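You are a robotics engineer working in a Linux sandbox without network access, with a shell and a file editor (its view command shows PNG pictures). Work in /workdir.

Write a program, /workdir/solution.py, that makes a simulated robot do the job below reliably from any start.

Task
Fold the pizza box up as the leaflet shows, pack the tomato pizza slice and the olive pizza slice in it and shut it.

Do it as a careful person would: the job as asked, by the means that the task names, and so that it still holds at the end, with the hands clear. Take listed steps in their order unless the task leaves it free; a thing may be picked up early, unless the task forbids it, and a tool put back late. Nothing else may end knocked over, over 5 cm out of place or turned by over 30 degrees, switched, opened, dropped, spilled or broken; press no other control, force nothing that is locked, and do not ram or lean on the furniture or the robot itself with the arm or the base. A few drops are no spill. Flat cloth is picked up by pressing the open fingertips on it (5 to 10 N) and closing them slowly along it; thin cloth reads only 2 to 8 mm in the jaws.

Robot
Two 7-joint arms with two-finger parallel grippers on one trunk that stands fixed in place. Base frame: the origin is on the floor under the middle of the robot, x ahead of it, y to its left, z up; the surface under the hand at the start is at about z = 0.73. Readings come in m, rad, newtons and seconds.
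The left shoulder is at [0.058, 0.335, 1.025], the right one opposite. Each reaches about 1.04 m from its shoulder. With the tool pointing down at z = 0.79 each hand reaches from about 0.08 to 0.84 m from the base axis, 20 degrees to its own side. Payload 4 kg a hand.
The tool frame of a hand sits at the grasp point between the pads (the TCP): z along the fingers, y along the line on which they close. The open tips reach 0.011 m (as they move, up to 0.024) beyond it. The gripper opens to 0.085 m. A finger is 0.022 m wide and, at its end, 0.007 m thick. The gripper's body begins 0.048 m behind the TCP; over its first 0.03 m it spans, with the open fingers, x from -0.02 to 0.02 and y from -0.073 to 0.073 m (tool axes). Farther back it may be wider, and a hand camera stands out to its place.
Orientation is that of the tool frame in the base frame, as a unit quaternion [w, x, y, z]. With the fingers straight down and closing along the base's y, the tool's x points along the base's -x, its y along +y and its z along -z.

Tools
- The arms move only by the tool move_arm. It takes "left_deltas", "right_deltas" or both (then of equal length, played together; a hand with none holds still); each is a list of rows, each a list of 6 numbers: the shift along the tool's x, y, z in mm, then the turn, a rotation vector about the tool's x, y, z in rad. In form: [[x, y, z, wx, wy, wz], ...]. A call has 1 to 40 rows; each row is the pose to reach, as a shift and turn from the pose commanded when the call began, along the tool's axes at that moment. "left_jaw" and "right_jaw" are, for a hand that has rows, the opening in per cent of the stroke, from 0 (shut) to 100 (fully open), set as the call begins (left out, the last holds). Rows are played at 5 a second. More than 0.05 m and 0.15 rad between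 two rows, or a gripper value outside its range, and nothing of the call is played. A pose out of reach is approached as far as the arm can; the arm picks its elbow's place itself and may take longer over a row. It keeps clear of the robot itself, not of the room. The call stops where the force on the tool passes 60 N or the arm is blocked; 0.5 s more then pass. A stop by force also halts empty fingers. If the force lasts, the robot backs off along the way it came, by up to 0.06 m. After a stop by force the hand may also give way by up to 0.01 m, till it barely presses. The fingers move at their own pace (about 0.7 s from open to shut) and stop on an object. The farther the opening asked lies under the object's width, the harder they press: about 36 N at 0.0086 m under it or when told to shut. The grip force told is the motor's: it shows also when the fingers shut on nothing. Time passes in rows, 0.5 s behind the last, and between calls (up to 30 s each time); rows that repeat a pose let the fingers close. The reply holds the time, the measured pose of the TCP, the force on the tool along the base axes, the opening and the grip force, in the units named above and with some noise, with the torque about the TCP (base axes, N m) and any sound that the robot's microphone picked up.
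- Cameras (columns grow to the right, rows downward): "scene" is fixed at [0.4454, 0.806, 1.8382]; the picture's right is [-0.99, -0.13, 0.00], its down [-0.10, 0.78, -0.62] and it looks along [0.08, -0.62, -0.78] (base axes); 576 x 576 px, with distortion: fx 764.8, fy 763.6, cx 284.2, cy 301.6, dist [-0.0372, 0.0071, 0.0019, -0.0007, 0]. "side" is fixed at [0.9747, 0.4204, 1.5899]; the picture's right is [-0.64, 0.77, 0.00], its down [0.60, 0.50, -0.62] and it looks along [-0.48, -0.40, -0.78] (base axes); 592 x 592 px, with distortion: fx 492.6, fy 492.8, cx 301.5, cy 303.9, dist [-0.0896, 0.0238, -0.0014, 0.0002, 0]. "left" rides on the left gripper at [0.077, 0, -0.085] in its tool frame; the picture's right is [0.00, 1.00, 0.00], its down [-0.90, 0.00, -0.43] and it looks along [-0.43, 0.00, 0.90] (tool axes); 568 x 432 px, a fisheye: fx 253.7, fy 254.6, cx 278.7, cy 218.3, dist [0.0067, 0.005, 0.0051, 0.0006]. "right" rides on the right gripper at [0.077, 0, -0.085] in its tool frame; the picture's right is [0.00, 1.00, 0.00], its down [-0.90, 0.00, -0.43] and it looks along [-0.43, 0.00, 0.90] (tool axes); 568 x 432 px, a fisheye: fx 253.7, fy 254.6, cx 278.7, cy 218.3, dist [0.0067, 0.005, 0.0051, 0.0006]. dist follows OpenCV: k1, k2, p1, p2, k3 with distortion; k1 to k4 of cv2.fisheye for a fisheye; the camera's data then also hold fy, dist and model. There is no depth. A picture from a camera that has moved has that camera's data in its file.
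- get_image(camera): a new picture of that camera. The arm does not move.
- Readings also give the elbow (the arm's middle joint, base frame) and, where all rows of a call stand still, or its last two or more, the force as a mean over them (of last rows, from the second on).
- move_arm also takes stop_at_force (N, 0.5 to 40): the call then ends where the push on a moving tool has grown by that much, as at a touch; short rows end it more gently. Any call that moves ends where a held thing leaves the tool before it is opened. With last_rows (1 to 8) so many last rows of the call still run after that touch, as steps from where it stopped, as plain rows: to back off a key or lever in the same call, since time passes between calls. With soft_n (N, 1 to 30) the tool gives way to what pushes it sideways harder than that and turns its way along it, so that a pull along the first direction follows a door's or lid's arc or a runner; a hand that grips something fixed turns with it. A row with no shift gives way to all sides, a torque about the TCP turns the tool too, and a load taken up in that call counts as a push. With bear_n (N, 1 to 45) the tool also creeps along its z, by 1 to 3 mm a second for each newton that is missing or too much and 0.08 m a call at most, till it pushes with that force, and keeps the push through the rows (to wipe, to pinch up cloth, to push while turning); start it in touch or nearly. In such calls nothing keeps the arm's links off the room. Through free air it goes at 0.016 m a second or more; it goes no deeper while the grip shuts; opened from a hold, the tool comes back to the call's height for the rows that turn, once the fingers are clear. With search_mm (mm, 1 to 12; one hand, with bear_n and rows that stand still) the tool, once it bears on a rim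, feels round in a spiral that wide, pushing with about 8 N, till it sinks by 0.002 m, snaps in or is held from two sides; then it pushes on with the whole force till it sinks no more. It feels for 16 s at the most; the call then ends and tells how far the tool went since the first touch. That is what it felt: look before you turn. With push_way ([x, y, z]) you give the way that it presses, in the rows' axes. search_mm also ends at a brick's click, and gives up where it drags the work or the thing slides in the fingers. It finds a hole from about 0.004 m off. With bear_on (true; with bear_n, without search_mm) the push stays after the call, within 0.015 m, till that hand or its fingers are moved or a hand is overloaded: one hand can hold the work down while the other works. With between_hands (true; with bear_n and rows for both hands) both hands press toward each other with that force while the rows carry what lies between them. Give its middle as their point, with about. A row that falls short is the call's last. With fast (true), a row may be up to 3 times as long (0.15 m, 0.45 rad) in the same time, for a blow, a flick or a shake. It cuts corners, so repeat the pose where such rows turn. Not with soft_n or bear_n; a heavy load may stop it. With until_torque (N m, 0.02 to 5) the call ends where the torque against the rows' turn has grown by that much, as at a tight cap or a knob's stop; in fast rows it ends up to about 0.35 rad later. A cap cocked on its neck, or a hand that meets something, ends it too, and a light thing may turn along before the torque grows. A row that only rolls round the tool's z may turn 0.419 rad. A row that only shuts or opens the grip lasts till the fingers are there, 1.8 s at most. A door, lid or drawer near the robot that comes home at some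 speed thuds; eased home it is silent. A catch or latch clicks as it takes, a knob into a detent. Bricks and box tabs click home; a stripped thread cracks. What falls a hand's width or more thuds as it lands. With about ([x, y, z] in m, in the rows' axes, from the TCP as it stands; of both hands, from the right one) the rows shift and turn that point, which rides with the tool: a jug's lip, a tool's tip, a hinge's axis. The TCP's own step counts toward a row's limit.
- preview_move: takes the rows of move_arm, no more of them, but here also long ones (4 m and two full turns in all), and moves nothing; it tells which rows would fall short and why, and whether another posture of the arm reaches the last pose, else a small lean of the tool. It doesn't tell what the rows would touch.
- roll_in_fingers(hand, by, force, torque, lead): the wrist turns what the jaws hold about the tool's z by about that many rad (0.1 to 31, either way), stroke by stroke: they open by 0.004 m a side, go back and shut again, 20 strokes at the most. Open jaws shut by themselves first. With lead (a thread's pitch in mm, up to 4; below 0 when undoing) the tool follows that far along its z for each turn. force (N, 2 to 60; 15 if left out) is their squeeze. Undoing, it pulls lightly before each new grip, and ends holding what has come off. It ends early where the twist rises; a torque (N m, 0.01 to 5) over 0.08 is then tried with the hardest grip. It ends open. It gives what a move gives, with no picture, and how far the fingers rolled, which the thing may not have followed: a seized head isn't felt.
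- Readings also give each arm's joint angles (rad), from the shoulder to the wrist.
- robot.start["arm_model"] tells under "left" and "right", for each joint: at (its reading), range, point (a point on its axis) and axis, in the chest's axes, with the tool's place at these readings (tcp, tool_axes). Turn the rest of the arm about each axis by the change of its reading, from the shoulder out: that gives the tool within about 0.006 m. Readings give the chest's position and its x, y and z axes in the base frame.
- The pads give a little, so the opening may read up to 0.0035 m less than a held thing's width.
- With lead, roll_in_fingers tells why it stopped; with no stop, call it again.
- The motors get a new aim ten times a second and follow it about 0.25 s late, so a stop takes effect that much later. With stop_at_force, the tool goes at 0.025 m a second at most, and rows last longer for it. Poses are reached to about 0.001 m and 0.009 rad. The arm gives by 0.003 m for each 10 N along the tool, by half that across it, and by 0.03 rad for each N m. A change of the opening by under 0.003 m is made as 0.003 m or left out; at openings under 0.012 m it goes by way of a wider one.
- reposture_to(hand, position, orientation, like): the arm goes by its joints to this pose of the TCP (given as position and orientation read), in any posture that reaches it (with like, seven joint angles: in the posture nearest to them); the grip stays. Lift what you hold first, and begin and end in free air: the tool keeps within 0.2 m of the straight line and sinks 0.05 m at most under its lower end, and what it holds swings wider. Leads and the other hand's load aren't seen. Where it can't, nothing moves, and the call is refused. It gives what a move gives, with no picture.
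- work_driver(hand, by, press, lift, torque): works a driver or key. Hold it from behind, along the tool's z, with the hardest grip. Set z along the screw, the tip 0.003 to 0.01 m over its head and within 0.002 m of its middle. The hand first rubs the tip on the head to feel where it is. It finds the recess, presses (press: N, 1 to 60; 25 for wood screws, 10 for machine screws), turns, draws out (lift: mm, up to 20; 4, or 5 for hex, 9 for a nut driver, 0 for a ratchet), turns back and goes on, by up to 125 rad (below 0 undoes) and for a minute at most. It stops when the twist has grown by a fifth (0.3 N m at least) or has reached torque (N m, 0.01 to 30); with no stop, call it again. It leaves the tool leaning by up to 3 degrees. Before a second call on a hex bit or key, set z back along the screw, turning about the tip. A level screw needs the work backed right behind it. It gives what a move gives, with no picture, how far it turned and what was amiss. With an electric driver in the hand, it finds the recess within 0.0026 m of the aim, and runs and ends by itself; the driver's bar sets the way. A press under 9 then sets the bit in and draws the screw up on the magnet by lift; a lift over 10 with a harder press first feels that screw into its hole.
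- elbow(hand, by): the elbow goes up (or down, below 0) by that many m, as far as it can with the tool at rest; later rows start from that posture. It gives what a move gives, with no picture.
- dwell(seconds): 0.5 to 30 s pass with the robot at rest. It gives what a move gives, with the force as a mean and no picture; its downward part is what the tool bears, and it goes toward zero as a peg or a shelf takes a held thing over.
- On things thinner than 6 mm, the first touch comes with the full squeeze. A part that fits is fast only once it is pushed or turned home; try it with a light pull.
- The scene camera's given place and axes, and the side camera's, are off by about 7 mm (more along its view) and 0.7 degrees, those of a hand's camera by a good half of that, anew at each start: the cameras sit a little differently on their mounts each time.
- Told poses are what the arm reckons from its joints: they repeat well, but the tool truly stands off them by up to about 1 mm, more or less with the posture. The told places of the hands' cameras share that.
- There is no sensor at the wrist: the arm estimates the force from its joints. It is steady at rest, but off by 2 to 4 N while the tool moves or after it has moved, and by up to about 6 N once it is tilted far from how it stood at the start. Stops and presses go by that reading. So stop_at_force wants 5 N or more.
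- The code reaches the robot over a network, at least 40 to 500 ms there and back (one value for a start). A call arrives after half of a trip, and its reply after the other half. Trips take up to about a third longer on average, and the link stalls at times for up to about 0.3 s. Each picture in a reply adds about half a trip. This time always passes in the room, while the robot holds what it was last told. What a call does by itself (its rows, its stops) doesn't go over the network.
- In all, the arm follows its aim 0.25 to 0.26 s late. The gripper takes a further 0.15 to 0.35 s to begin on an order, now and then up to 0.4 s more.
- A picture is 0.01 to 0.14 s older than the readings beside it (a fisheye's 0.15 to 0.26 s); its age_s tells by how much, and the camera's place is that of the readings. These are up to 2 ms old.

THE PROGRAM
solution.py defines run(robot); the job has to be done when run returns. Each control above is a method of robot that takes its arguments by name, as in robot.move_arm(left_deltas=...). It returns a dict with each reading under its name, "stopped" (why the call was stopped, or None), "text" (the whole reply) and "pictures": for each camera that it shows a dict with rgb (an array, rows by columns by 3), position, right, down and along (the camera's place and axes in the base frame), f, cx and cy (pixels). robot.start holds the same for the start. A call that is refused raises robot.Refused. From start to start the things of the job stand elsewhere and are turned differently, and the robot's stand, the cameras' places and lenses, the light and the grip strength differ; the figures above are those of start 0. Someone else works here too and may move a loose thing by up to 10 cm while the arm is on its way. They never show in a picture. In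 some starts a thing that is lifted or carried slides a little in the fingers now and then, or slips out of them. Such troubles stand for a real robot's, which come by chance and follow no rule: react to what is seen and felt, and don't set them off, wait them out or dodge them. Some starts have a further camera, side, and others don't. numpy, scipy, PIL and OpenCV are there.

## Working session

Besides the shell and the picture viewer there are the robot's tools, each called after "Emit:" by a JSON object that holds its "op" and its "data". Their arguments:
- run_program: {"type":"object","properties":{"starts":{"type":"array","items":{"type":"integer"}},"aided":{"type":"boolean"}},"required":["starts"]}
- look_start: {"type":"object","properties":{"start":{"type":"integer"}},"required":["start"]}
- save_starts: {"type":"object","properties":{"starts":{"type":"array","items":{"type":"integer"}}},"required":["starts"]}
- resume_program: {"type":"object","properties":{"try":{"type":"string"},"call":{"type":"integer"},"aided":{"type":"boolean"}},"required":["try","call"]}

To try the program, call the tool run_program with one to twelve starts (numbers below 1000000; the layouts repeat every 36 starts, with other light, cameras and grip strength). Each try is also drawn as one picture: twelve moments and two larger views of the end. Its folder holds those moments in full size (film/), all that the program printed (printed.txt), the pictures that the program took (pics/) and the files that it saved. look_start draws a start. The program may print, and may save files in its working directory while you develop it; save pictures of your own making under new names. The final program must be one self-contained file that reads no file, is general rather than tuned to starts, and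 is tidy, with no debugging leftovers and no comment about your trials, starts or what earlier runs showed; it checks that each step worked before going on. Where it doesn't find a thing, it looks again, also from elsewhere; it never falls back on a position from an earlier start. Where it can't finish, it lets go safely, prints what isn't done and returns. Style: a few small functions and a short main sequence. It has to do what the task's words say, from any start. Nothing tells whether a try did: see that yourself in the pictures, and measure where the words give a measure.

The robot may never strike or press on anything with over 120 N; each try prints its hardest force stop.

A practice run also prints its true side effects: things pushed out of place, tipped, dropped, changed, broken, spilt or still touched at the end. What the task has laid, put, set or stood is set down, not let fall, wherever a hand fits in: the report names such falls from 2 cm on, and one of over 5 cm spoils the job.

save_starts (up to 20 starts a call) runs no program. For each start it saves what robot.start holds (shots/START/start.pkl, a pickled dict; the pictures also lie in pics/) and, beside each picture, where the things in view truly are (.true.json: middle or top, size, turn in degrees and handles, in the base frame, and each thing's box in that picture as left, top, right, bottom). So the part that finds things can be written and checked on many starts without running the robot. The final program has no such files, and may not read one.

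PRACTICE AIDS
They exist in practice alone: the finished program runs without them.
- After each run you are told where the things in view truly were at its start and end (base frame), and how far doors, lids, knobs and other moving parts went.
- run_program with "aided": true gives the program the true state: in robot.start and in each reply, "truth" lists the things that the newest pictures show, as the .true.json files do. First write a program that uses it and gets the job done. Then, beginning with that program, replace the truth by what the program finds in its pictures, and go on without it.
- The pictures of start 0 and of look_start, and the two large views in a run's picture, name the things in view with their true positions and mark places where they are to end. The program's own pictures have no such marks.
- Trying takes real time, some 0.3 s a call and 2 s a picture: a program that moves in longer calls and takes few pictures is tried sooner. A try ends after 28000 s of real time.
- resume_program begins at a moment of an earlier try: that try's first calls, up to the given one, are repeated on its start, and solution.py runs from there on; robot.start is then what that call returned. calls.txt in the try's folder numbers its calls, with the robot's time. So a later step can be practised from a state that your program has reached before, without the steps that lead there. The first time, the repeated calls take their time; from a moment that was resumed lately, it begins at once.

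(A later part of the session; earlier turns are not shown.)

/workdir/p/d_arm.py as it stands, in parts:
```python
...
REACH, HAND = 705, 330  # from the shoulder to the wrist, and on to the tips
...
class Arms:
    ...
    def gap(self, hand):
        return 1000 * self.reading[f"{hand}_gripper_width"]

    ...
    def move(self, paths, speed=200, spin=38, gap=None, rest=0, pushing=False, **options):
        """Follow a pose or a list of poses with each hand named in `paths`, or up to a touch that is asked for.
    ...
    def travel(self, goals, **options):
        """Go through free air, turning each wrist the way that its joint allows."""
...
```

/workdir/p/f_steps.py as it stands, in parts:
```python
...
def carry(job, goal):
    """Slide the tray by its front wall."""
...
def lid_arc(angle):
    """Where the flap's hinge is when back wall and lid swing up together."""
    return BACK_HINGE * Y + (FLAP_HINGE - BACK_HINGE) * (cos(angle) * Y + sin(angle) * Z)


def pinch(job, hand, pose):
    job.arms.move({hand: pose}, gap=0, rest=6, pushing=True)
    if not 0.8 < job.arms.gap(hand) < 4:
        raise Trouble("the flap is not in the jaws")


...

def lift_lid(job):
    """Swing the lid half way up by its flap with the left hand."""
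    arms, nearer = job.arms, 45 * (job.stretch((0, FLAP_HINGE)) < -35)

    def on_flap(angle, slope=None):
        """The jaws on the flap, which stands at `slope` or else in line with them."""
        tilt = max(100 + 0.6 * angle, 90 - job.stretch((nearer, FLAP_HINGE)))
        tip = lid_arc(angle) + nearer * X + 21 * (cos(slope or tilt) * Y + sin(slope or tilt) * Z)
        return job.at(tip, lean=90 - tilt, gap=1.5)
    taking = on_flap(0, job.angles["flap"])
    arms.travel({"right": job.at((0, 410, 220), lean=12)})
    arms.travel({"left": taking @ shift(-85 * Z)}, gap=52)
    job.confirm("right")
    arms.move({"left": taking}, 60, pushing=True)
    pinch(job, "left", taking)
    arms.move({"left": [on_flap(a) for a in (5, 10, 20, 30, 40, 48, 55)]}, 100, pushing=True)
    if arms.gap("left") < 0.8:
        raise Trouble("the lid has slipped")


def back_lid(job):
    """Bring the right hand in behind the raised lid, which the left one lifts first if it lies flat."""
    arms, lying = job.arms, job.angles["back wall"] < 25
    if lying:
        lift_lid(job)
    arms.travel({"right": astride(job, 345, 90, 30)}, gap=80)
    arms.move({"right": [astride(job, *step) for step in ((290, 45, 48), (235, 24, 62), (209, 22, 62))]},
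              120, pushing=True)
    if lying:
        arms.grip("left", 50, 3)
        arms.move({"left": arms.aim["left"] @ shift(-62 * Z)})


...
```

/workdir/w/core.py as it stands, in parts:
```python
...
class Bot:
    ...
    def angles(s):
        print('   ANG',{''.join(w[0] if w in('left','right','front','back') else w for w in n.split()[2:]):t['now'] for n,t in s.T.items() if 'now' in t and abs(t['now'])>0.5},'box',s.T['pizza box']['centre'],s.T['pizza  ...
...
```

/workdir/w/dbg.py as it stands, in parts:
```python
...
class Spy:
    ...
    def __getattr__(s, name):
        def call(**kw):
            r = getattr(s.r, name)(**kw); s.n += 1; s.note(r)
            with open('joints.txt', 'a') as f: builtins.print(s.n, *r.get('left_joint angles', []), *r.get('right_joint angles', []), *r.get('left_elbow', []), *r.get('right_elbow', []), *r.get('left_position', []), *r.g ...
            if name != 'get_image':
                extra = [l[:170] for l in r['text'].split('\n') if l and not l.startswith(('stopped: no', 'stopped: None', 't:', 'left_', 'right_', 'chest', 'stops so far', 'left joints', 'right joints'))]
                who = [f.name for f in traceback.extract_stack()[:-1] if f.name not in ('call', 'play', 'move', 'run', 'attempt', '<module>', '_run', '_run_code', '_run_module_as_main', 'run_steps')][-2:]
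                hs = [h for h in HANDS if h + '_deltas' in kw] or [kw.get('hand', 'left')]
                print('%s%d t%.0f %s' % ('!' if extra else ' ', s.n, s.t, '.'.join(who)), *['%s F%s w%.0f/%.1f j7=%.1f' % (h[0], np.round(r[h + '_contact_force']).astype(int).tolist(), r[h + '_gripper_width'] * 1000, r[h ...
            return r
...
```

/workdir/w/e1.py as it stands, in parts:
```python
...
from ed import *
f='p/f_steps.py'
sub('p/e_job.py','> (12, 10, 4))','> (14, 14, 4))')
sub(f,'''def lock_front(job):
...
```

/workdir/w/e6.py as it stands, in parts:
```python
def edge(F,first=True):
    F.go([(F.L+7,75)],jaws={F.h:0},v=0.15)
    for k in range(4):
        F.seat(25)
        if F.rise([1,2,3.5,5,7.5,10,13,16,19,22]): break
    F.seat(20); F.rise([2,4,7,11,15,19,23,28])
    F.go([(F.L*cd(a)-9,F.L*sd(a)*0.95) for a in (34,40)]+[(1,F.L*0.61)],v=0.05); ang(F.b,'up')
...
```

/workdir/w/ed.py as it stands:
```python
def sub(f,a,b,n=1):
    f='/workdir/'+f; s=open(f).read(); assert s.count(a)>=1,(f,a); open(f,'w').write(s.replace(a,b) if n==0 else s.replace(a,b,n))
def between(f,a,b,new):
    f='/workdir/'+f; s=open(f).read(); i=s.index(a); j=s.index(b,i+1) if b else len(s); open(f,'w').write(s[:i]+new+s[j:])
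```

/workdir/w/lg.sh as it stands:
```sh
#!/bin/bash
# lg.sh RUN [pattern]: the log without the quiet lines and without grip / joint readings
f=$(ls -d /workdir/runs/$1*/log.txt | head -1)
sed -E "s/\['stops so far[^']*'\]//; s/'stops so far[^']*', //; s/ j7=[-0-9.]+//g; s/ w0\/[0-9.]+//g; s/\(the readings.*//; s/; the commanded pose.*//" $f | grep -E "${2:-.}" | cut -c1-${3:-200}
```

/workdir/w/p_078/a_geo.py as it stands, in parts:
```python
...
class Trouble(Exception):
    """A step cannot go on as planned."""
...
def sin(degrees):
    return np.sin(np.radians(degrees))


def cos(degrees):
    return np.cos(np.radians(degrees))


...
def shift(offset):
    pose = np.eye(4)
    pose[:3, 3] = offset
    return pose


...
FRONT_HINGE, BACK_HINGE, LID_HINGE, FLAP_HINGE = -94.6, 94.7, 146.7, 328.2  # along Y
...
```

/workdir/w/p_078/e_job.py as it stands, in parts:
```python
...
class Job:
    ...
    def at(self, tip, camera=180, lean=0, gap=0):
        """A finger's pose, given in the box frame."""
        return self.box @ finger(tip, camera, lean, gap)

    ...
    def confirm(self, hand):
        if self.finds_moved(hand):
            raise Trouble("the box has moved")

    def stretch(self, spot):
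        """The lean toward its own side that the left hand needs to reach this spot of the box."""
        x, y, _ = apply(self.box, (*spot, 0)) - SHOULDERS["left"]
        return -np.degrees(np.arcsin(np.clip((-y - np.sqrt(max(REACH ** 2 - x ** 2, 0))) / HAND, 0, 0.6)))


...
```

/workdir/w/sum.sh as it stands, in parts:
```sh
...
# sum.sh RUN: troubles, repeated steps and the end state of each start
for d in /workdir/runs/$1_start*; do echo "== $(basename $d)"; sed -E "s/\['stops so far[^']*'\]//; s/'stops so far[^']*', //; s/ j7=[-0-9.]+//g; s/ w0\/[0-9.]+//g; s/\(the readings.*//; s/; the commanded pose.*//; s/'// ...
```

```bash
cd /workdir; w/lg.sh 091_start366 . 220 | awk '/#STEP the flap/{f=1} f' | head -150
```

```text
#STEP the flap call 276 t662
 277 t669 hold.travel l F[-1, -1, 0] r F[0, 0, 3]  
-278 confirm [-0.9 -0.9 -0.2] 66
 279 t672 fold_flap.hold l F[-1, 0, 0]  
 280 t674 hold.bear l F[-6, 8, 25]  
 281 t677 fold.go r F[0, 1, 3]  
 282 t678 rise.go r F[1, -2, 1] flap=55 
 283 t680 rise.go r F[-1, -2, 0] flap=66 
 284 t682 fold.go r F[1, -1, 4] flap=125 
 285 t693 fold.wait l F[-6, 8, 28]  
 286 t696 fold.go r F[2, 0, 1] flap=67 
 287 t698 look.lift l F[-1, 1, 0] r F[0, -1, 0]  
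 288 t702 look.travel l F[-1, 1, -1] r F[1, -2, 2]  
-290 see lr [ 444.1 -168.9  180. ] err [1.1 0.4 0.1] 589 flap 67/67 
#STEP packing the slices call 290 t702
 291 t706 slices_seen.lift l F[-2, -1, -2]  
 292 t708 slices_seen.travel l F[-2, -1, -1]  
-  slices []
 294 t711 unwind.lift l F[-4, -1, 0]  
 295 t713 unwind.reposture l F[-1, 1, 0]  
 296 t714 slices_seen.lift l F[-1, 1, 0]  
 297 t717 slices_seen.travel l F[-2, -1, -1]  
-  slices [([566.0, 120.0, 31.0], 1.25), ([606.0, 42.0, 26.0], 1.55)]
 299 t719 slices_seen.lift l F[-3, 0, 0]  
 300 t721 slices_seen.travel l F[-2, 1, 1]  
-  slices [([566.0, 118.0, 31.0], 1.23), ([606.0, 42.0, 26.0], 1.55)]
 302 t723 pick.travel l F[-3, 0, 0] w71/0.3  
 303 t725 pack.pick l F[0, 2, 1] w71/0.1  
!304 t728 pack.pick l F[-2, 0, 3] w66/0.7  ["stopped in row 9 (left hand): the force on the tool changed by as much as was asked
 305 t729 pack.pick l F[0, 2, -1] w70/0.0  
 306 t731 grip_slice.grip l F[0, 2, -1] w58/0.0  
 307 t734 grip_slice.grip l F[-1, 3, 0] w50/0.9  
 308 t736 pick.lift l F[-1, 2, -1] w50/1.5 tomato[607, 45, 809, 206, 0] 
 309 t740 put.travel l F[-1, 1, -2] w50/1.0 tomato[446, -219, 804, 180, 0] 
-310 confirm [-1.   1.   0.2] 239
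 311 t744 pack.put l F[-3, 1, -1] w50/1.8 tomato[446, -219, 741, 180, 0] 
 312 t747 put.grip l F[-3, 1, 0] w58/0.0  
 313 t749 put.lift l F[-2, 0, 1] w58/0.0  
 314 t750 slices_seen.lift l F[0, -2, 0] w58/0.0  
 315 t752 slices_seen.travel l F[-1, 0, 1]  
-  slices [([441.0, -218.0, 0.0], 1.55)]
 317 t753 unwind.lift l F[-1, 0, 1]  
 318 t755 unwind.reposture l F[-1, 0, -1]  
 319 t756 slices_seen.lift l F[-1, 0, -2]  
 320 t759 slices_seen.travel l F[-3, -2, 0]  
-  slices [([566.0, 120.0, 31.0], 1.25)]
 322 t760 slices_seen.lift l F[-3, 0, 1]  
 323 t763 slices_seen.travel l F[-2, 1, 0]  
-  slices [([566.0, 118.0, 31.0], 1.29)]
 325 t765 pick.travel l F[-2, 1, 0] w70/0.1  
 326 t767 pack.pick l F[-1, 0, 0] w70/0.0  
!327 t769 pack.pick l F[-5, 2, 7] w61/1.4  ["stopped in row 9 (left hand): the force on the tool changed by as much as was asked
 328 t770 pack.pick l F[-1, 1, -1] w70/0.2  
 329 t773 grip_slice.grip l F[-1, 1, -1] w58/0.1  
 330 t776 grip_slice.grip l F[-2, 1, 0] w50/1.9  
 331 t778 pick.lift l F[-1, 1, -2] w50/1.0 olive[567, 120, 809, 211, 0] 
 332 t782 put.travel l F[-2, 2, -1] w50/1.5 olive[447, -146, 804, 180, 0] 
-333 confirm [-0.7  0.9  0.1] 261
 334 t787 pack.put l F[-1, 0, 2] w50/1.5 olive[447, -146, 741, 180, 0] 
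 335 t789 put.grip l F[-1, 0, 2] w58/0.0  
 336 t791 put.lift l F[-4, 1, -1] w58/0.1  
 337 t792 slices_seen.lift l F[-2, 1, -2] w58/0.1  
 338 t794 slices_seen.travel l F[0, -1, 1]  
-  slices [([441.0, -218.0, -1.0], 1.54), ([446.0, -147.0, 1.0], 1.28)]
 340 t796 unwind.lift l F[0, -1, 1]  
 341 t797 unwind.reposture l F[-1, -1, -1]  
 342 t798 look.lift l F[-1, -1, -1] r F[0, -3, 2]  
 343 t799 look.travel l F[-1, 0, -1] r F[0, -2, 2]  
-345 see lr [ 443.4 -169.1  180. ] err [0.4 0.2 0.1] 559 
#STEP shutting the lid call 345 t799
 346 t805 lift_lid.travel r F[0, -2, 1]  
 347 t809 lift_lid.travel l F[-1, 0, 0] w53/0.2  
-348 confirm [ 0.1 -0.3 -0.3] 252
 349 t813 back_lid.lift_lid l F[0, 1, 0] w53/0.1  
 350 t816 lift_lid.pinch l F[-4, 2, 12] w10/31.8 flap=80 
shutting the lid: the flap is not in the jaws
 351 t819 let_go.grip l F[-1, 0, 1] w30/1.1 flap=107 nbear=90 fbear=88 box[444, -201, 731, 180, 0] tomato[447, -266, 740, 180, 0] olive[447, -177, 740, 177, 0] 
 352 t822 look.lift l F[0, 0, 2] w30/0.0 r F[0, -1, 2] flap=67 box[445, -196, 731, 179, 0] tomato[447, -261, 740, 179, 0] olive[448, -172, 740, 177, 0] 
 353 t825 look.travel l F[-1, -1, 1] r F[1, 0, 0]  
-355 see lr [ 444.9 -196.1  179.1] err [ 0.2  0.  -0.1] 601 bwall -0/0 lid 0/-0 
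 356 t832 lift_lid.travel r F[1, -1, 3]  
 357 t836 lift_lid.travel l F[-2, 1, 0] w52/0.1  
-358 confirm [-0.3  0.7 -0.2] 259
!359 t840 back_lid.lift_lid l F[-1, 0, 0] w52/0.0  ['left hand out of reach, approached as far as the arm can: row 8 (row 8: joint 4 at its end (1 is at the shoulder); short by 0.01 m and 0.0 rad)']
shutting the lid: the left hand cannot reach
 360 t844 let_go.grip l F[-2, 1, 0] w72/0.1  
 361 t846 look.lift l F[-1, 0, -1] w72/0.0 r F[-2, 0, 2]  
 362 t850 look.travel l F[-2, 1, 0] r F[0, 0, 2]  
-364 see lr [ 445.  -195.4  179.1] err [-0.   0.4 -0.3] 690 bwall 0/0 lid 0/-0 
 365 t856 lift_lid.travel r F[0, 0, 1]  
 366 t860 lift_lid.travel l F[-2, 0, 0] w52/0.1  
-367 confirm [ 1.  -0.8 -0.2] 257
!368 t864 back_lid.lift_lid l F[-2, 2, 0] w52/0.1  ['left hand out of reach, approached as far as the arm can: row 8 (row 8: joint 4 at its end (1 is at the shoulder); short by 0.009 m and 0.0 rad)']
shutting the lid: the left hand cannot reach
 369 t866 let_go.grip l F[-1, 1, 0] w72/0.1  
 370 t868 look.lift l F[-1, 1, 3] w72/0.2 r F[0, -2, 1]  
 371 t872 look.travel l F[-1, -1, -1] r F[0, -1, 1]  
-373 see lr [ 444.7 -195.4  179.1] err [-0.3  0.4 -0.3] 670 bwall 0/0 lid 0/-0 
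 374 t877 lift_lid.travel r F[3, 0, 1]  
 375 t880 lift_lid.travel l F[-1, -1, 0] w52/0.0  
*376 confirm [ 0.8 -8.5 -0.2] 295
!377 t885 back_lid.lift_lid l F[-1, 0, 1] w52/0.1  ['left hand out of reach, approached as far as the arm can: row 8 (row 8: joint 4 at its end (1 is at the shoulder); short by 0.01 m and 0.0 rad)']
shutting the lid: the left hand cannot reach
 378 t887 let_go.grip l F[-1, 0, -1] w72/0.0  
 379 t889 look.lift l F[-1, 0, -1] w72/0.1 r F[1, -3, 2]  
 380 t892 look.travel l F[-1, -2, -1] r F[1, 0, 1]  
-382 see lr [ 444.7 -194.9  179.1] err [-0.3  1.  -0.4] 622 bwall 0/0 lid 0/-0 
Stopped: shutting the lid did not work. Not done: shutting the lid.
 383 t897 lift l F[-2, 1, -1] r F[1, 0, 1]  
#END call 383 t897 {'fwall': 90, 'wtop': 95, 'iwall': 84, 'bwall': 0, 'lid': 0, 'flap': 67, 'nside': 91, 'nwing': 93, 'nbear': 90, 'nfear': 90, 'fside': 90, 'fwing': 95, 'fbear': 88, 'ffear': 90}
```

```bash
cd /workdir; for d in runs/09*_start* runs/08[0-9]_start*; do [ -f $d/log.txt ] && echo "$(basename $d): $(grep -A2 -E 'lift_lid.pinch' $d/log.txt | head -2 | sed -E "s/\['stops so far[^']*'\]//; s/ j7=[-0-9.]+//g" | cut -c1-110 | tr '\n' '|') $(grep -B8 'STEP shutting' $d/log.txt | grep 'see lr' | tail -1 | cut -c1-36)"; done | grep pinch; ls runs | tail -50 | tr '\n' ' '; ls runs/091_start366
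```

```text
090_start4:  323 t745 lift_lid.pinch l F[-1, 1, 5] w2/28.9 flap=100 box[309, -24, 731, 180, 0] tomato[308, -70, 740, 185, | 324 t749 back_lid.lift_lid l F[1, 0, 1] w2/28.6 bwall=49 lid=7 flap=78 box[308, -8, 731, 181, 0] tomato[307, | -318 see lr [311.1  -9.7 180.1] err 
091_start363:  337 t659 lift_lid.pinch l F[0, 1, 4] w2/15.2 flap=100 box[340, -24, 731, 180, 0] tomato[342, -81, 740, 1, 0] | 338 t663 back_lid.lift_lid l F[-1, 2, 2] w2/15.7 bwall=46 lid=11 flap=75 box[339, -9, 731, 181, 0] tomato[341| *332 see lr [344.9  -9.  180.1] err 
091_start366:  350 t816 lift_lid.pinch l F[-4, 2, 12] w10/31.8 flap=80 |shutting the lid: the flap is not in the jaws| -345 see lr [ 443.4 -169.1  180. ] e
091_start372:  335 t721 lift_lid.pinch l F[-2, -1, 5] w2/31.7 flap=121 box[443, -148, 731, 179, 0] tomato[443, -205, 740, 17| 336 t725 back_lid.lift_lid l F[-3, -1, 0] w2/31.3 bwall=44 lid=11 flap=78 box[441, -121, 731, 179, 0] tomato[| -330 see lr [ 443.8 -122.5  179.4] e
091_start378:  368 t761 lift_lid.pinch l F[-2, 1, 3] w2/17.6 flap=125 box[444, -138, 731, 179, 0] tomato[448, -189, 740, 174| 369 t765 back_lid.lift_lid l F[-3, -1, -2] w2/17.7 bwall=45 lid=10 flap=78 box[441, -108, 731, 179, 0] tomato| -363 see lr [ 443.8 -111.2  179.3] e
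091_start388:  336 t782 lift_lid.pinch l F[0, -1, 3] w2/37.2 flap=124 box[346, -205, 731, 180, 0] tomato[345, -244, 740, 184| 337 t787 back_lid.lift_lid l F[-1, 0, -2] w2/37.4 bwall=44 lid=9 flap=80 box[344, -173, 731, 179, 0] tomato[3| -331 see lr [ 345.7 -177.5  179.7] e
091_start724:  331 t679 lift_lid.pinch l F[1, 2, 2] w2/14.3 flap=100 box[310, -19, 731, 180, 0] tomato[315, -73, 740, 180, 0| 332 t683 back_lid.lift_lid l F[0, 1, -2] w2/14.9 bwall=49 lid=8 flap=76 box[309, -7, 731, 180, 0] tomato[314,| *326 see lr [311.9  -8.7 179.9] err 
091_start729:  331 t686 lift_lid.pinch l F[-1, -2, 1] w2/27.6 flap=102 box[341, -66, 731, 180, 0] tomato[342, -121, 740, 180| 332 t690 back_lid.lift_lid l F[0, -2, 0] w2/27.7 bwall=48 lid=9 flap=76 box[338, -53, 731, 180, 0] tomato[340| -326 see lr [340.7 -54.8 180.1] err 
091_start736:  329 t664 lift_lid.pinch l F[0, 1, 2] w2/21.3 flap=100 box[342, -20, 731, 180, 0] tomato[345, -72, 740, 359, 0| 330 t668 back_lid.lift_lid l F[0, 0, -1] w2/21.3 bwall=49 lid=9 flap=75 box[340, -8, 731, 180, 0] tomato[344,| -324 see lr [343.   -9.  179.8] err 
091_start742: !339 t717 lift_lid.pinch l F[4, 1, 5] w2/29.4 flap=100 box[309, -21, 731, 180, 0] tomato[311, -76, 740, 0, 0] |!340 t721 back_lid.lift_lid l F[2, 0, 2] w2/29.2 bwall=48 lid=8 flap=76 box[307, -6, 731, 180, 0] tomato[310, | -334 see lr [309.6  -8.2 179.8] err 
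091_start751:  331 t665 lift_lid.pinch l F[0, 1, 3] w2/16.9 flap=101 box[312, -26, 731, 180, 0] tomato[314, -71, 740, 359, 0| 332 t669 back_lid.lift_lid l F[-2, 0, -2] w2/17.0 bwall=47 lid=9 flap=77 box[310, -11, 731, 180, 0] tomato[31| -326 see lr [311.  -10.9 180.3] err 
080_start12:  327 t677 lift_lid.pinch l F[0, 1, 5] w2/38.3 flap=121 nbear=87 box[445, -147, 731, 179, 0] tomato[448, -210, | 328 t681 back_lid.lift_lid l F[-1, 0, 0] w2/38.1 bwall=48 lid=7 flap=78 box[444, -120, 731, 179, 0] tomato[44| -322 see lr [ 445.5 -122.9  179.5] e
080_start25:  321 t674 lift_lid.pinch l F[-1, 1, 4] w2/30.7 flap=108 box[309, -115, 731, 180, 0] tomato[310, -169, 740, 180| 322 t679 back_lid.lift_lid l F[-1, 0, -1] w2/30.1 bwall=46 lid=11 flap=76 box[309, -98, 731, 180, 0] tomato[3| -316 see lr [312.3 -97.8 180. ] err 
080_start6:  339 t807 lift_lid.pinch l F[0, 1, 2] w2/29.8 flap=129 box[443, -199, 731, 179, 0] tomato[446, -247, 740, 175,| 340 t811 back_lid.lift_lid l F[-1, 0, -1] w2/29.9 bwall=47 lid=6 flap=80 box[443, -165, 731, 179, 0] tomato[4| -334 see lr [ 440.3 -167.3  179.7] e
077_start366 077_start372 077_start378 077_start379 077_start381 077_start382 077_start384 077_start387 077_start388 077_start394 078_start720 078_start721 078_start722 078_start724 078_start727 078_start728 078_start729 078_start730 078_start731 078_start734 078_start737 078_start750 079_start724 079_start727 079_start729 080_start12 080_start25 080_start4 080_start6 080_start724 081_start729 082_start727 083_start729 084_start729 085_start727 086_start729 087_start729 088_start727 089_start729 090_start4 091_start363 091_start366 091_start372 091_start378 091_start388 091_start724 091_start729 091_start736 091_start742 091_start751 calls.txt
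film
film.png
joints.txt
log.txt
pics
printed.txt
sees.pkl
solution.py
state_106.pkl
state_118.pkl
state_147.pkl
state_174.pkl
state_217.pkl
state_221.pkl
state_248.pkl
state_276.pkl
state_29.pkl
state_290.pkl
state_345.pkl
state_52.pkl
state_70.pkl
state_82.pkl
state_9.pkl
state_94.pkl
```

```bash
cd /workdir; cp -r p w/p_091; cat w/ed.py; sed -i "s/'stops so far', 'left joints'/'stops so far', 'head', 'left joints'/" w/dbg.py; grep -m2 head runs/091_start742/log.txt | cut -c1-250; w/lg.sh 091_start742 'heard|STEP' 150 | cut -c1-150 | head -30
```

```text
def sub(f,a,b,n=1):
    f='/workdir/'+f; s=open(f).read(); assert s.count(a)>=1,(f,a); open(f,'w').write(s.replace(a,b) if n==0 else s.replace(a,b,n))
def between(f,a,b,new):
    f='/workdir/'+f; s=open(f).read(); i=s.index(a); j=s.index(b,i+1) if b else len(s); open(f,'w').write(s[:i]+new+s[j:])
!1 t1 survey.survey l F[1, 0, 0] w0/1.6 j7=-2.8 r F[0, 0, 0] w0/1.8 j7=2.4 box[333, -35, 731, 179, 0] tomato[335, 295, 751, 18, 1] olive[364, 214, 752, 23, 1] leaflet[681, -51, 863, 282, 0] board[349, 254, 737, 290, 1] ['head pan, tilt: [0.105, 1.201
!2 t4 survey_from.reposture l F[1, 1, 0] w0/28.9 j7=-3.0  ['head pan, tilt: [0.105, 1.201]']
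#STEP laying out the blank call 9 t25
#STEP the near side call 29 t56
#STEP the far side call 48 t95
#STEP the near front ear call 67 t143
#STEP the far front ear call 79 t171
#STEP the near back ear call 91 t198
#STEP the far back ear call 103 t227
#STEP the front wall call 115 t255
#STEP the inner wall call 144 t326
!162 t366 press_tabs.grip l F[3, 4, -3] w9/1.8 wtop=98 iwall=82 bwall=-3 box[363, -117, 737, 176, 4] ['head pan, tilt: [0.105, 1.201]', 'heard: click,
#STEP the back wall call 171 t382
#STEP the front's lock call 213 t474
#STEP the near wing call 217 t479
#STEP the far wing call 236 t522
#STEP the flap call 264 t579
#STEP packing the slices call 278 t615
#STEP shutting the lid call 334 t702
```

```bash
cd /workdir; cat p/b_vis.py p/c_vis.py
```

```text
# ---------------------------------------------------------------- seeing

CARD_TINT = 0.42  # by how much log(red / blue) of the card lies above that of the table
FOLDS = (90, 100, 80, 70, 60, 50, 40, 30, 20, 0, -12, -24)


def table_tint(picture):
    """The tint that is frequent in the picture together with the tint of card."""
    rgb = cv2.GaussianBlur(picture["rgb"].astype(np.float32), (0, 0), 1.5)
    rgb = rgb[rgb.min(2) > 30]
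    counts, bins = np.histogram(np.log(rgb[:, 0] / rgb[:, 2]), np.arange(-0.3, 1.3, 0.02))
    counts, apart = np.convolve(counts, [1, 2, 3, 2, 1], "same"), round(CARD_TINT / 0.02)
    return bins[np.argmax(counts[:-apart] * counts[apart:].astype(float))] + 0.01


class View:
    """A picture of a hand's camera. `tint` is 0 on the table and 1 on card."""

    def __init__(self, hand, picture, mount, white):
        self.hand, self.picture, self.white = hand, picture, white
        self.told = shift(1000 * np.array(picture["position"]))
        self.told[:3, :3] = Rotation.from_matrix(
            np.column_stack([picture[axis] for axis in ("right", "down", "along")])).as_matrix()
        self.camera = self.mounted(mount)
        self.rgb = cv2.GaussianBlur(picture["rgb"].astype(np.float32), (0, 0), 0.7) + 1
        down, across = np.indices(self.rgb.shape[:2])
        down, across = (down - picture["cy"]) / picture["f"], abs(across - picture["cx"]) / picture["f"]
        self.rgb[(down > 0.27) | (down > 0.07) & (across < 0.16)] = np.nan
        self.tint = np.minimum((np.log(self.rgb[..., 0] / self.rgb[..., 2]) - white) / CARD_TINT, 1)
        self.tint[~(self.rgb.max(2) > 22)] = np.nan

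    def mounted(self, mount):
        return self.told @ shift(mount[:3]) @ turn(mount[3:])

    def sample(self, image, xy, z=TABLE):
        """The image's values at a two-dimensional array of places on a level plane."""
        rays = apply(np.linalg.inv(self.camera), np.dstack([xy, np.full(xy.shape[:2], z)]))
        radius = np.hypot(rays[..., 0], rays[..., 1]) + 1e-9
        angle = np.arctan2(radius, rays[..., 2])
        scale = angle * np.polyval([*self.picture["dist"][::-1], 1], angle ** 2) / radius
        u = self.picture["f"] * scale * rays[..., 0] + self.picture["cx"]
        v = self.picture["fy"] * scale * rays[..., 1] + self.picture["cy"]
        u[angle > 1.15] = -9
        return cv2.remap(image, np.float32(u), np.float32(v), cv2.INTER_LINEAR, borderValue=[np.nan] * 4)

    def evidence(self, xy):
        """+1 where card is seen, -1 where the table is, 0 where neither."""
        return np.nan_to_num(np.clip(4 * self.sample(self.tint, xy) - 2, -1, 1))

    def steepness(self, xy):
        """1 straight under the camera, less where it sees the table at a slant."""
        height = self.camera[2, 3] - TABLE
        return height / np.hypot(height, np.linalg.norm(xy - self.camera[:2, 3], axis=-1))


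def cast(camera, points):
    """Where the rays from a camera through these points meet the table."""
    eye = camera[:3, 3]
    return eye[:2] + (points[:, :2] - eye[:2]) * (eye[2] - TABLE) / np.maximum(eye[2] - points[:, 2:], 10)


def grid(middle, half, step):
    """Places in a square; the rows run along y."""
    offsets = np.arange(-half, half + step / 2, step)
    return np.dstack(np.meshgrid(middle[0] + offsets, middle[1] + offsets))


def paint(polygons, places):
    """1 at the places of a grid that these polygons cover."""
    mask, step = np.zeros(places.shape[:2], np.float32), places[0, 1, 0] - places[0, 0, 0]
    for polygon in polygons:
        cv2.fillConvexPoly(mask, np.int32((polygon - places[0, 0]) / step * 16), 1, shift=4)
    return mask


def silhouette(view, place, angles):
    return [cast(view.camera, corners) for corners in folded(on_table(*place), angles)]


def best_match(evidence, places, templates):
    """The score and the (x, y, yaw) at which one of the templates, given by yaw, fits best."""
    best = (-np.inf, None)
    for yaw, template in templates:
        scores = cv2.filter2D(evidence, -1, template, borderType=cv2.BORDER_CONSTANT)
        index = np.unravel_index(scores.argmax(), scores.shape)
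        if scores[index] > best[0]:
            best = (scores[index], np.array([*places[index], yaw]))
    return best


def search_box(views, place, angles, yaws):
    """The box's rough place, from where its silhouette covers the most card and the least table."""
    places = grid(place[:2], 600, 5)
    evidence = np.float32(sum(view.evidence(places) for view in views))

    def template(yaw):
        mask = sum(paint(silhouette(view, (*place[:2], yaw), angles), grid(place[:2], 400, 5)) for view in views)
        return 1.5 * mask - 0.5 * cv2.dilate(mask, np.ones((7, 7)))
    return best_match(evidence, places, ((yaw, template(yaw)) for yaw in yaws))[1]


def search_angles(views, place, angles, names):
    """The angles, with those of the named hinges chosen to explain the views best; upright ones win a tie."""
    places = grid(apply(on_table(*place), 85 * Y), 400, 2.5)
    evidence = [view.evidence(places) * view.steepness(places) ** 3 for view in views]
    candidates = [{**angles, **dict(zip(names, folds))} for folds in product(FOLDS, repeat=len(names))]
    scores = np.array([sum((paint(silhouette(view, place, candidate), places) * seen).sum()
                           for view, seen in zip(views, evidence)) for candidate in candidates])
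    return candidates[np.argmax(scores > scores.max() - 8)]


def rim():
    """Points along the edges of all panels: each lies a share of the way between two corners."""
    rows, first = [], 0
    for panel in PANELS.values():
        for i, corner in enumerate(panel.outline):
            j = (i + 1) % len(panel.outline)
            count = int(np.linalg.norm(panel.outline[j] - corner) / 7)
            rows += [(first + i, first + j, (k + 1) / (count + 1)) for k in range(count)]
        first += len(panel.outline)
    start, end, share = np.array(rows).T
    return start.astype(int), end.astype(int), share[:, None]


def rim_points(corners, which=slice(None), table=rim()):
    start, end, share = (column[which] for column in table)
    corners = np.vstack(corners)
    along = corners[end] - corners[start]
    return corners[start] + share * along, along


def find_edges(view, place, angles, reach):
    """Where the card's edge is seen within `reach` of the silhouette.

    Returns the indices of the rim points, their outward normals and the edge in the camera's frame."""
    corners = folded(on_table(*place), angles)
    points, along = rim_points(corners)
    flat = cast(view.camera, points)
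    normal = (cast(view.camera, points + along / 100) - flat)[:, ::-1] * (1, -1)
    normal /= np.linalg.norm(normal, axis=1, keepdims=True) + 1e-9
    places = grid(np.mean(flat, axis=0), 500, 2)
    mask = paint(silhouette(view, place, angles), places)

    def covered(distance):
        cells = np.rint((flat + distance * normal - places[0, 0]) / 2).astype(int).clip(0, len(mask) - 1)
        return mask[cells[:, 1], cells[:, 0]] > 0
    normal[covered(5)] *= -1
    which = np.flatnonzero(covered(-5) & ~covered(5) & ~covered(9))
    offsets = np.arange(-reach - 4, reach + 4.1, 0.5)
    profile = view.sample(view.tint, flat[which, None] + offsets[:, None] * normal[which, None])
    means = np.lib.stride_tricks.sliding_window_view(profile, 8, axis=1).mean(2)
    inner, outer = means[:, :-9], means[:, 9:]
    drop = np.where((inner > 0.5) & (outer < 0.5), inner - outer, 0)
    weight = np.clip(drop - 0.8 * drop.max(1, keepdims=True), 0, None) + 1e-9
    offset = weight @ offsets[8:-8] / weight.sum(1)
    good = (drop.max(1) > 0.4) & (abs(offset) < reach - 1)
    edge = np.c_[flat[which] + offset[:, None] * normal[which], np.full(len(which), TABLE)]
    return which[good], normal[which[good]], apply(np.linalg.inv(view.camera), edge[good])


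def fit_box(views, place, angles, reaches=(24, 16, 10, 6), mounts=None):
    """Fit the box's place and bent hinges, and the cameras' `mounts` if given, to the card's edges.

    Returns the place, the angles, the mounts and by how much each edge point misses the fit."""
    names = [name for name in angles if angles[name]]
    first = np.r_[place, 0, [angles[name] for name in names], [0.0] * (12 if mounts else 0)]
    leeway = np.r_[99, 99, 99, 1, [10] * len(names), [4, 4, 6, 0.5, 0.5, 0.5] * (2 if mounts else 0)]

    def unpack(values):
        return values[:3], {**angles, **dict(zip(names, values[4:]))}, \
            mounts and dict(zip(HANDS, values[-12:].reshape(2, 6)))

    def misses(values, edges):
        place, angles, mounts = unpack(values)
        corners, rows = folded(on_table(*place), angles), []
        for view, (which, normal, edge) in zip(views, edges):
            camera = view.mounted(mounts[view.hand]) if mounts else view.camera
            gap = cast(camera, apply(camera, edge)) - cast(camera, rim_points(corners, which)[0])
            rows.append((gap * normal).sum(1) - values[3])
        return np.concatenate(rows)

    def cost(values, edges, scale):
        miss = misses(values, edges) / scale
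        return np.r_[(values - first) / leeway, scale * np.sign(miss) * np.sqrt(np.log1p(miss ** 2))]

    values = first
    for reach in reaches:
        edges = [find_edges(view, *unpack(values)[:2], reach) for view in views]
        values = least_squares(cost, values, args=(edges, reach / 5), x_scale=np.minimum(leeway, 4), max_nfev=20).x
        for view in views if mounts else ():
            view.camera = view.mounted(unpack(values)[2][view.hand])
    return *unpack(values), abs(misses(values, edges))


Slice = namedtuple("Slice", "place redness")
SLICE = np.array([(-62.5, -27, 0), (62.5, -27, 0), (62.5, 27, 0), (-62.5, 27, 0)])


def slice_mask(place, places, margin=0):
    return paint([apply(on_table(*place), SLICE + margin * np.sign(SLICE))[:, :2]], places)


def slice_templates(yaws, step):
    """For each yaw, weights that give the mean over a slice less the mean around it."""
    for yaw in yaws:
        inner, outer = (slice_mask((0, 0, yaw), grid((0, 0), 84, step), margin) for margin in (-step / 2, 8))
        yield yaw, inner / inner.sum() - (outer - inner) / (outer - inner).sum()


def find_slices(view, middle, half):
    """The slices in a square of the table, told by their toppings' speckles, which are no straight edges."""
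    places, found = grid(middle, half + 80, 3), []
    rgb = view.sample(view.rgb, places, TABLE + 22)
    warm = np.uint8((rgb[..., 0] > 1.3 * np.exp(view.white) * rgb[..., 2]) & (places[..., 1] < BENCH_END))
    warm = cv2.erode(cv2.morphologyEx(warm, cv2.MORPH_CLOSE, np.ones((7, 7))), np.ones((7, 7)))
    green = rgb[..., 1] / np.nanpercentile(view.rgb[..., 1], 95)
    texture = np.sqrt(np.nan_to_num(cv2.cornerMinEigenVal(np.float32(np.nan_to_num(green)), 5)).clip(0))
    speckle = np.clip(texture / 0.04 - 0.5, 0, 1) * warm
    for _ in range(4):
        score, place = best_match(speckle, places, slice_templates(range(0, 180, 9), 3))
        if score < 0.35 or len(found) == 2:
            break
        if np.all(abs(place[:2] - middle) < half):
            found.append(measure_slice(view, place))
            place = found[-1].place
        speckle[slice_mask(place, places, 12) > 0] = 0
    return found


def measure_slice(view, place):
    """Fit a rectangle to the slice's warm colour."""
    places = grid(place[:2], 100, 1)
    rgb = view.sample(view.rgb, places, TABLE + 24)
    warmth = np.nan_to_num(rgb[..., 0] - np.exp(view.white) * rgb[..., 2])
    warmth = cv2.morphologyEx(warmth, cv2.MORPH_CLOSE, cv2.getStructuringElement(cv2.MORPH_ELLIPSE, (17, 17)))
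    for spread in (16, 3):
        level = np.median(warmth[slice_mask(place, places, -8) > 0]) + 1
        evidence = np.clip(warmth / level - 0.6, 0, 0.3) * slice_mask(place, places, 24)
        place = best_match(evidence, places, slice_templates(place[2] + np.linspace(-spread, spread, 7), 1))[1]
    topping = np.nansum(rgb[slice_mask(place, places, -12) > 0], axis=0) + 1
    return Slice(place, topping[0] / topping[1])


def table_edge(views, y):
    """The x of the last long step from dark to bright in front of the robot."""
    places = grid((300, y), 400, 2)[:, 125:245]
    light = np.log(np.vstack([view.sample(view.rgb, places)[..., 0] for view in views]))
    rise = np.ma.median(np.ma.masked_invalid(light[:, 5:] - light[:, :-5]), axis=0).filled(0)
    steps = np.flatnonzero(rise > 0.1)
    if not len(steps):
        raise Trouble("the table's edge is not seen")
    return places[0, steps[-1], 0]
```

```bash
cd /workdir; python3 - <<'E'
import sys; sys.path.insert(0,'w')
from ed import *
between('p/f_steps.py','def lift_lid(job):','def back_lid(job):','''def lift_lid(job):
    """Swing the lid half way up by its flap with the left hand. The upper finger first tips the flap into line
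    with the jaws, which would else press on its edge."""
    carry(job, job.goal)
    arms, nearer = job.arms, 45 * (job.stretch((0, FLAP_HINGE)) < -35)

    def on_flap(angle, slope=None):
        """The jaws on the flap, which stands at `slope` or else in line with them."""
        tilt = max(100 + 0.6 * angle, 90 - job.stretch((nearer, FLAP_HINGE - 15)))
        tip = lid_arc(angle) + nearer * X + 21 * (cos(slope or tilt) * Y + sin(slope or tilt) * Z)
        return job.at(tip, lean=90 - tilt, gap=1.5)
    taking = on_flap(0, job.angles["flap"])
    arms.travel({"right": job.at((0, 410, 220), lean=12)})
    arms.travel({"left": taking @ shift(-85 * Z)}, gap=52)
    job.confirm("right")
    arms.move({"left": taking}, 60, pushing=True)
    arms.move({"left": shift(7 * Z) @ on_flap(0)}, 20, gap=34, rest=2, pushing=True)
    pinch(job, "left", on_flap(0))
    arms.move({"left": [on_flap(a) for a in (5, 10, 20, 30, 40, 48, 55)]}, 100, pushing=True)
    if arms.gap("left") < 0.8:
        raise Trouble("the lid has slipped")


''')
sub('p/e_job.py','/ HAND, 0, 0.6)','/ HAND, 0, 0.7)')
E
grep -h 'STEP shutting' runs/091_start{366,372,388,363,378}/log.txt; python3 w/mk.py 091_start366:345 091_start372:330 091_start388:331 091_start363:332 091_start378:363; tail -3 runs/091_start366/calls.txt | cut -c1-200
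```

```text
#STEP shutting the lid call 345 t799
#STEP shutting the lid call 330 t706
#STEP shutting the lid call 331 t766
#STEP shutting the lid call 332 t645
#STEP shutting the lid call 363 t747
381 892.9 s get_image
382 893.4 s get_image
383 896.8 s move_arm
```

Emit:
{"op": "resume_program", "data": {"try": "091_start366", "call": 345, "aided": true}}

```text
start 366: the program ran to its end; ended at 969 s after 62 calls; force stops 0; side effects: none; picture: runs/092_start366/film.png
truly, at the start (base frame, m): pizza box middle [0.46, -0.281, 0.731], turned -173.0 degrees; tomato pizza slice middle [0.608, 0.043, 0.75], turned -154.0 degrees; pizza box inside top [0.461, -0.282, 0.732], turned -173.0 degrees; olive pizza slice middle [0.568, 0.119, 0.75], turned -149.0 degrees; pizza box back wall middle [0.476, -0.401, 0.731], turned to -0.0 degrees (shut 90.0, open 0.0); pizza box right side middle [0.344, -0.296, 0.731], turned to -0.0 degrees (shut 90.0, open 0.0); pizza box left side middle [0.576, -0.266, 0.731], turned to 0.0 degrees (shut 90.0, open 0.0); pizza box right back ear middle [0.36, -0.415, 0.731], turned to 0.0 degrees (shut 90.0, open 0.0); pizza box front wall middle [0.445, -0.161, 0.731], turned to -0.0 degrees (shut 90.0, open 0.0); pizza box left back ear middle [0.592, -0.385, 0.731], turned to 0.0 degrees (shut 90.0, open 0.0); pizza box wall top middle [0.441, -0.133, 0.731], turned to -0.0 degrees (shut 90.0, open 0.0); pizza box right front ear middle [0.329, -0.176, 0.731], turned to -0.0 degrees (shut 90.0, open 0.0); serving board middle [0.588, 0.081, 0.736], turned 118.0 degrees; pizza box left front ear middle [0.561, -0.146, 0.731], turned to -0.0 degrees (shut 90.0, open 0.0); pizza box inner wall middle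 [0.438, -0.106, 0.731], turned to -0.0 degrees (shut 90.0, open 0.0); pizza box lid middle [0.491, -0.517, 0.731], turned to 0.0 degrees (shut 90.0, open 0.0)
truly, at the end (base frame, m): pizza box middle [0.441, -0.165, 0.731], turned 180.0 degrees; tomato pizza slice middle [0.442, -0.202, 0.74], turned -178.0 degrees; pizza box inside top [0.44, -0.166, 0.732], turned 180.0 degrees; olive pizza slice middle [0.442, -0.131, 0.74], turned 179.0 degrees; pizza box wall top middle [0.441, -0.072, 0.783], turned to 94.1 degrees (shut 90.0, open 0.0); pizza box lid middle [0.44, -0.17, 0.783], turned to 91.9 degrees (shut 90.0, open 0.0); pizza box lid flap middle [0.441, -0.079, 0.762], turned to 87.9 degrees (shut 90.0, open 0.0); pizza box front wall middle [0.441, -0.07, 0.757], turned to 89.5 degrees (shut 90.0, open 0.0); pizza box inner wall middle [0.441, -0.075, 0.757], turned to 85.1 degrees (shut 90.0, open 0.0); pizza box right front ear middle [0.38, -0.072, 0.756], turned to 89.6 degrees (shut 90.0, open 0.0); pizza box left front ear middle [0.503, -0.073, 0.757], turned to 89.6 degrees (shut 90.0, open 0.0); pizza box right lid wing middle [0.354, -0.166, 0.763], turned to 92.6 degrees (shut 90.0, open 0.0); pizza box back wall middle [0.44, -0.26, 0.757], turned to 87.8 degrees (shut 90.0, open 0.0); pizza box right back ear middle [0.377, -0.256, 0.756], turned to 91.6 degrees (shut 90.0, open 0.0); pizza box right side middle [0.35, -0.164, 0.757], turned to 90.9 degrees (shut 90.0, open 0.0); pizza box left lid wing middle [0.526, -0.167, 0.763], turned to 94.7 degrees (shut 90.0, open 0.0)
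truly, parts that move: pizza box back wall turns from 90 (shut) to 0 (open) degrees: -0 at the start, -4 to 90.5 on the way, 87.8 at the end; pizza box right side turns from 90 (shut) to 0 (open) degrees: -0 at the start, -0 to 148.8 on the way, 90.9 at the end; pizza box left side turns from 90 (shut) to 0 (open) degrees: 0 at the start, 0 to 148.4 on the way, 89.7 at the end; pizza box right back ear turns from 90 (shut) to 0 (open) degrees: 0 at the start, -27.4 to 160.2 on the way, 91.6 at the end; pizza box front wall turns from 90 (shut) to 0 (open) degrees: -0 at the start, -0 to 90.7 on the way, 89.5 at the end; pizza box left back ear turns from 90 (shut) to 0 (open) degrees: 0 at the start, -26 to 156.7 on the way, 91.1 at the end; pizza box wall top turns from 90 (shut) to 0 (open) degrees: -0 at the start, -0 to 100 on the way, 94.1 at the end; pizza box right front ear turns from 90 (shut) to 0 (open) degrees: -0 at the start, -27.4 to 158.8 on the way, 89.6 at the end
```

```bash
cd /workdir; w/lg.sh 092 . 200
```

```text
#STEP shutting the lid call 345 t800
 346 t803 lift_lid.travel r F[-1, -1, 2] fwall=90 wtop=95 iwall=84 flap=67 nside=91 nwing=93 nbear=94 nfear=90 fside=90 fwing=95 fbear=92 ffear=90 box[443, -169, 731, 180, 0] tomato[446, -219, 740, 18
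 347 t807 lift_lid.travel l F[-2, 1, 2] w53/0.0  
-348 confirm [-0.6  0.4 -0.3] 251
 349 t811 back_lid.lift_lid l F[0, 0, -1] w53/0.0  
 350 t814 back_lid.lift_lid l F[0, -2, 2] w34/0.5 flap=60 box[447, -143, 731, 179, 0] tomato[450, -192, 740, 179, 0] olive[451, -120, 740, 180, 0] 
 351 t816 lift_lid.pinch l F[0, 0, 14] w11/31.7 flap=66 box[444, -141, 731, 180, 0] tomato[447, -189, 740, 181, 0] olive[447, -117, 740, 180, 0] 
shutting the lid: the flap is not in the jaws
 352 t819 let_go.grip l F[0, 0, 2] w31/0.2 flap=107 box[446, -181, 731, 180, 0] tomato[448, -227, 740, 182, 0] olive[449, -155, 740, 179, 0] 
 353 t822 look.lift l F[0, 1, 0] w31/0.0 r F[0, -2, 1] flap=68 box[446, -176, 731, 179, 0] tomato[448, -222, 740, 181, 0] olive[450, -150, 740, 178, 0] 
 354 t826 look.travel l F[0, 1, 2] r F[0, 0, 3]  
-356 see lr [ 446.5 -175.7  178.9] err [0.5 0.6 0.2] 642 bwall -0/0 lid 1/1 
 357 t831 lift_lid.travel r F[0, 0, 2]  
 358 t835 lift_lid.travel l F[0, 0, -1] w52/0.0  
*359 confirm [ 1.  -8.2 -0.2] 281
 360 t840 back_lid.lift_lid l F[1, 0, 2] w52/0.1  
 361 t843 back_lid.lift_lid l F[-1, -1, 2] w35/0.3 flap=59 box[451, -149, 731, 178, 0] tomato[452, -195, 740, 181, 0] olive[454, -124, 740, 177, 0] 
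 362 t845 lift_lid.pinch l F[-3, 0, 15] w12/32.3 flap=64 box[447, -147, 731, 179, 0] tomato[448, -190, 740, 181, 0] olive[449, -118, 740, 179, 0] 
shutting the lid: the flap is not in the jaws
 363 t848 let_go.grip l F[-1, 0, 0] w32/0.1 flap=108 box[448, -189, 731, 179, 0] tomato[449, -225, 740, 181, 0] olive[450, -154, 740, 178, 0] 
 364 t850 look.lift l F[-1, -1, 1] w32/0.0 r F[-1, 0, 1] flap=68 box[449, -182, 731, 178, 0] tomato[449, -219, 740, 180, 0] olive[451, -148, 740, 177, 0] 
 365 t854 look.travel l F[-1, 2, 0] r F[1, 0, 1]  
-367 see lr [ 449.7 -182.6  177.6] err [ 0.8 -0.4 -0.5] 639 bwall 0/0 lid 0/1 
 368 t859 carry.travel l F[-1, 1, -1] w40/0.2 board[588, 82, 736, 118, 0] 
-369 confirm [0.1 0.5 0. ] 313
 370 t862 lift_lid.carry l F[-3, 1, 0] w40/0.0  
 371 t864 lift_lid.carry l F[0, -1, 0] w6/32.0  
 372 t866 lift_lid.carry l F[-1, 1, 0] w6/32.1 box[440, -167, 731, 180, 0] tomato[441, -204, 740, 182, 0] olive[441, -133, 740, 179, 0] 
 373 t868 carry.grip l F[0, 0, 0] w30/0.0  
 374 t871 look.lift l F[-2, 2, 1] w30/0.1 r F[-1, 1, 1]  
 375 t872 look.travel l F[-2, 1, -1] r F[-1, 0, 3]  
-377 see lr [ 440.1 -166.8  180. ] err [0.1 0.4 0. ] 693 
 378 t878 lift_lid.travel r F[0, 0, 1]  
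 379 t882 lift_lid.travel l F[-2, 2, 0] w52/0.1  
-380 confirm [ 0.8 -0.9 -0.1] 254
 381 t886 back_lid.lift_lid l F[-1, 2, 1] w52/0.0  
 382 t889 back_lid.lift_lid l F[-3, -1, -2] w34/0.2 flap=100 
 383 t891 lift_lid.pinch l F[-1, -1, 2] w2/25.5 flap=126 
 384 t895 back_lid.lift_lid l F[-2, 0, 0] w2/24.8 bwall=48 lid=9 flap=76 
 385 t898 back_lid.travel r F[0, -1, 2] w80/0.1  
 386 t900 shut.back_lid r F[-1, -3, 2] w80/0.0 box[441, -164, 731, 180, 0] tomato[442, -201, 740, 182, 0] olive[442, -130, 740, 179, 0] 
 387 t903 back_lid.grip l F[-1, 0, 2] w50/0.1 flap=69 
 388 t904 shut.back_lid l F[-1, 0, 1] w50/0.0  
 389 t907 shut.travel l F[-2, 0, 1]  
 390 t910 shut l F[-1, 1, 1]  
 391 t916 shut r F[1, -2, 3] w81/0.1 bwall=90 lid=69 
 392 t918 shut l F[0, 0, -1]  
 393 t921 shut l F[-1, 2, 2] bwall=86 lid=74 flap=106 
 394 t923 shut l F[-1, 2, 2] r F[-1, -3, 5] w81/0.2 lid=81 flap=100 
 395 t925 shut l F[-1, 0, 2] flap=94 
 396 t927 shut r F[0, 0, 2] w80/0.0 lid=92 flap=88 nbear=92 
 397 t933 shut.wait l F[-1, 0, 1]  
 398 t936 shut r F[0, -1, 0] w80/0.1  
 399 t937 look.lift l F[0, 1, 0] r F[-1, -1, 0] w80/0.1  
 400 t941 look.travel l F[-1, 2, 0] r F[1, -1, 2]  
-402 see lr [ 441.2 -165.   179.8] err [ 0.5 -0.4  0.1] 726 bwall 90/88 lid 88/92 
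 403 t966 wait l F[-1, 2, 0]  
 404 t967 look.lift l F[-1, 2, 0] r F[1, -1, 2]  
 405 t968 look.travel l F[-2, 1, -1] r F[0, -2, 3]  
-407 see lr [ 441.5 -165.2  179.7] err [ 0.7 -0.6  0.1] 777 bwall 90/88 lid 88/92 
#END call 407 t968 {'fwall': 90, 'wtop': 94, 'iwall': 85, 'bwall': 88, 'lid': 92, 'flap': 88, 'nside': 91, 'nwing': 93, 'nbear': 92, 'nfear': 90, 'fside': 90, 'fwing': 95, 'fbear': 91, 'ffear': 90}
```

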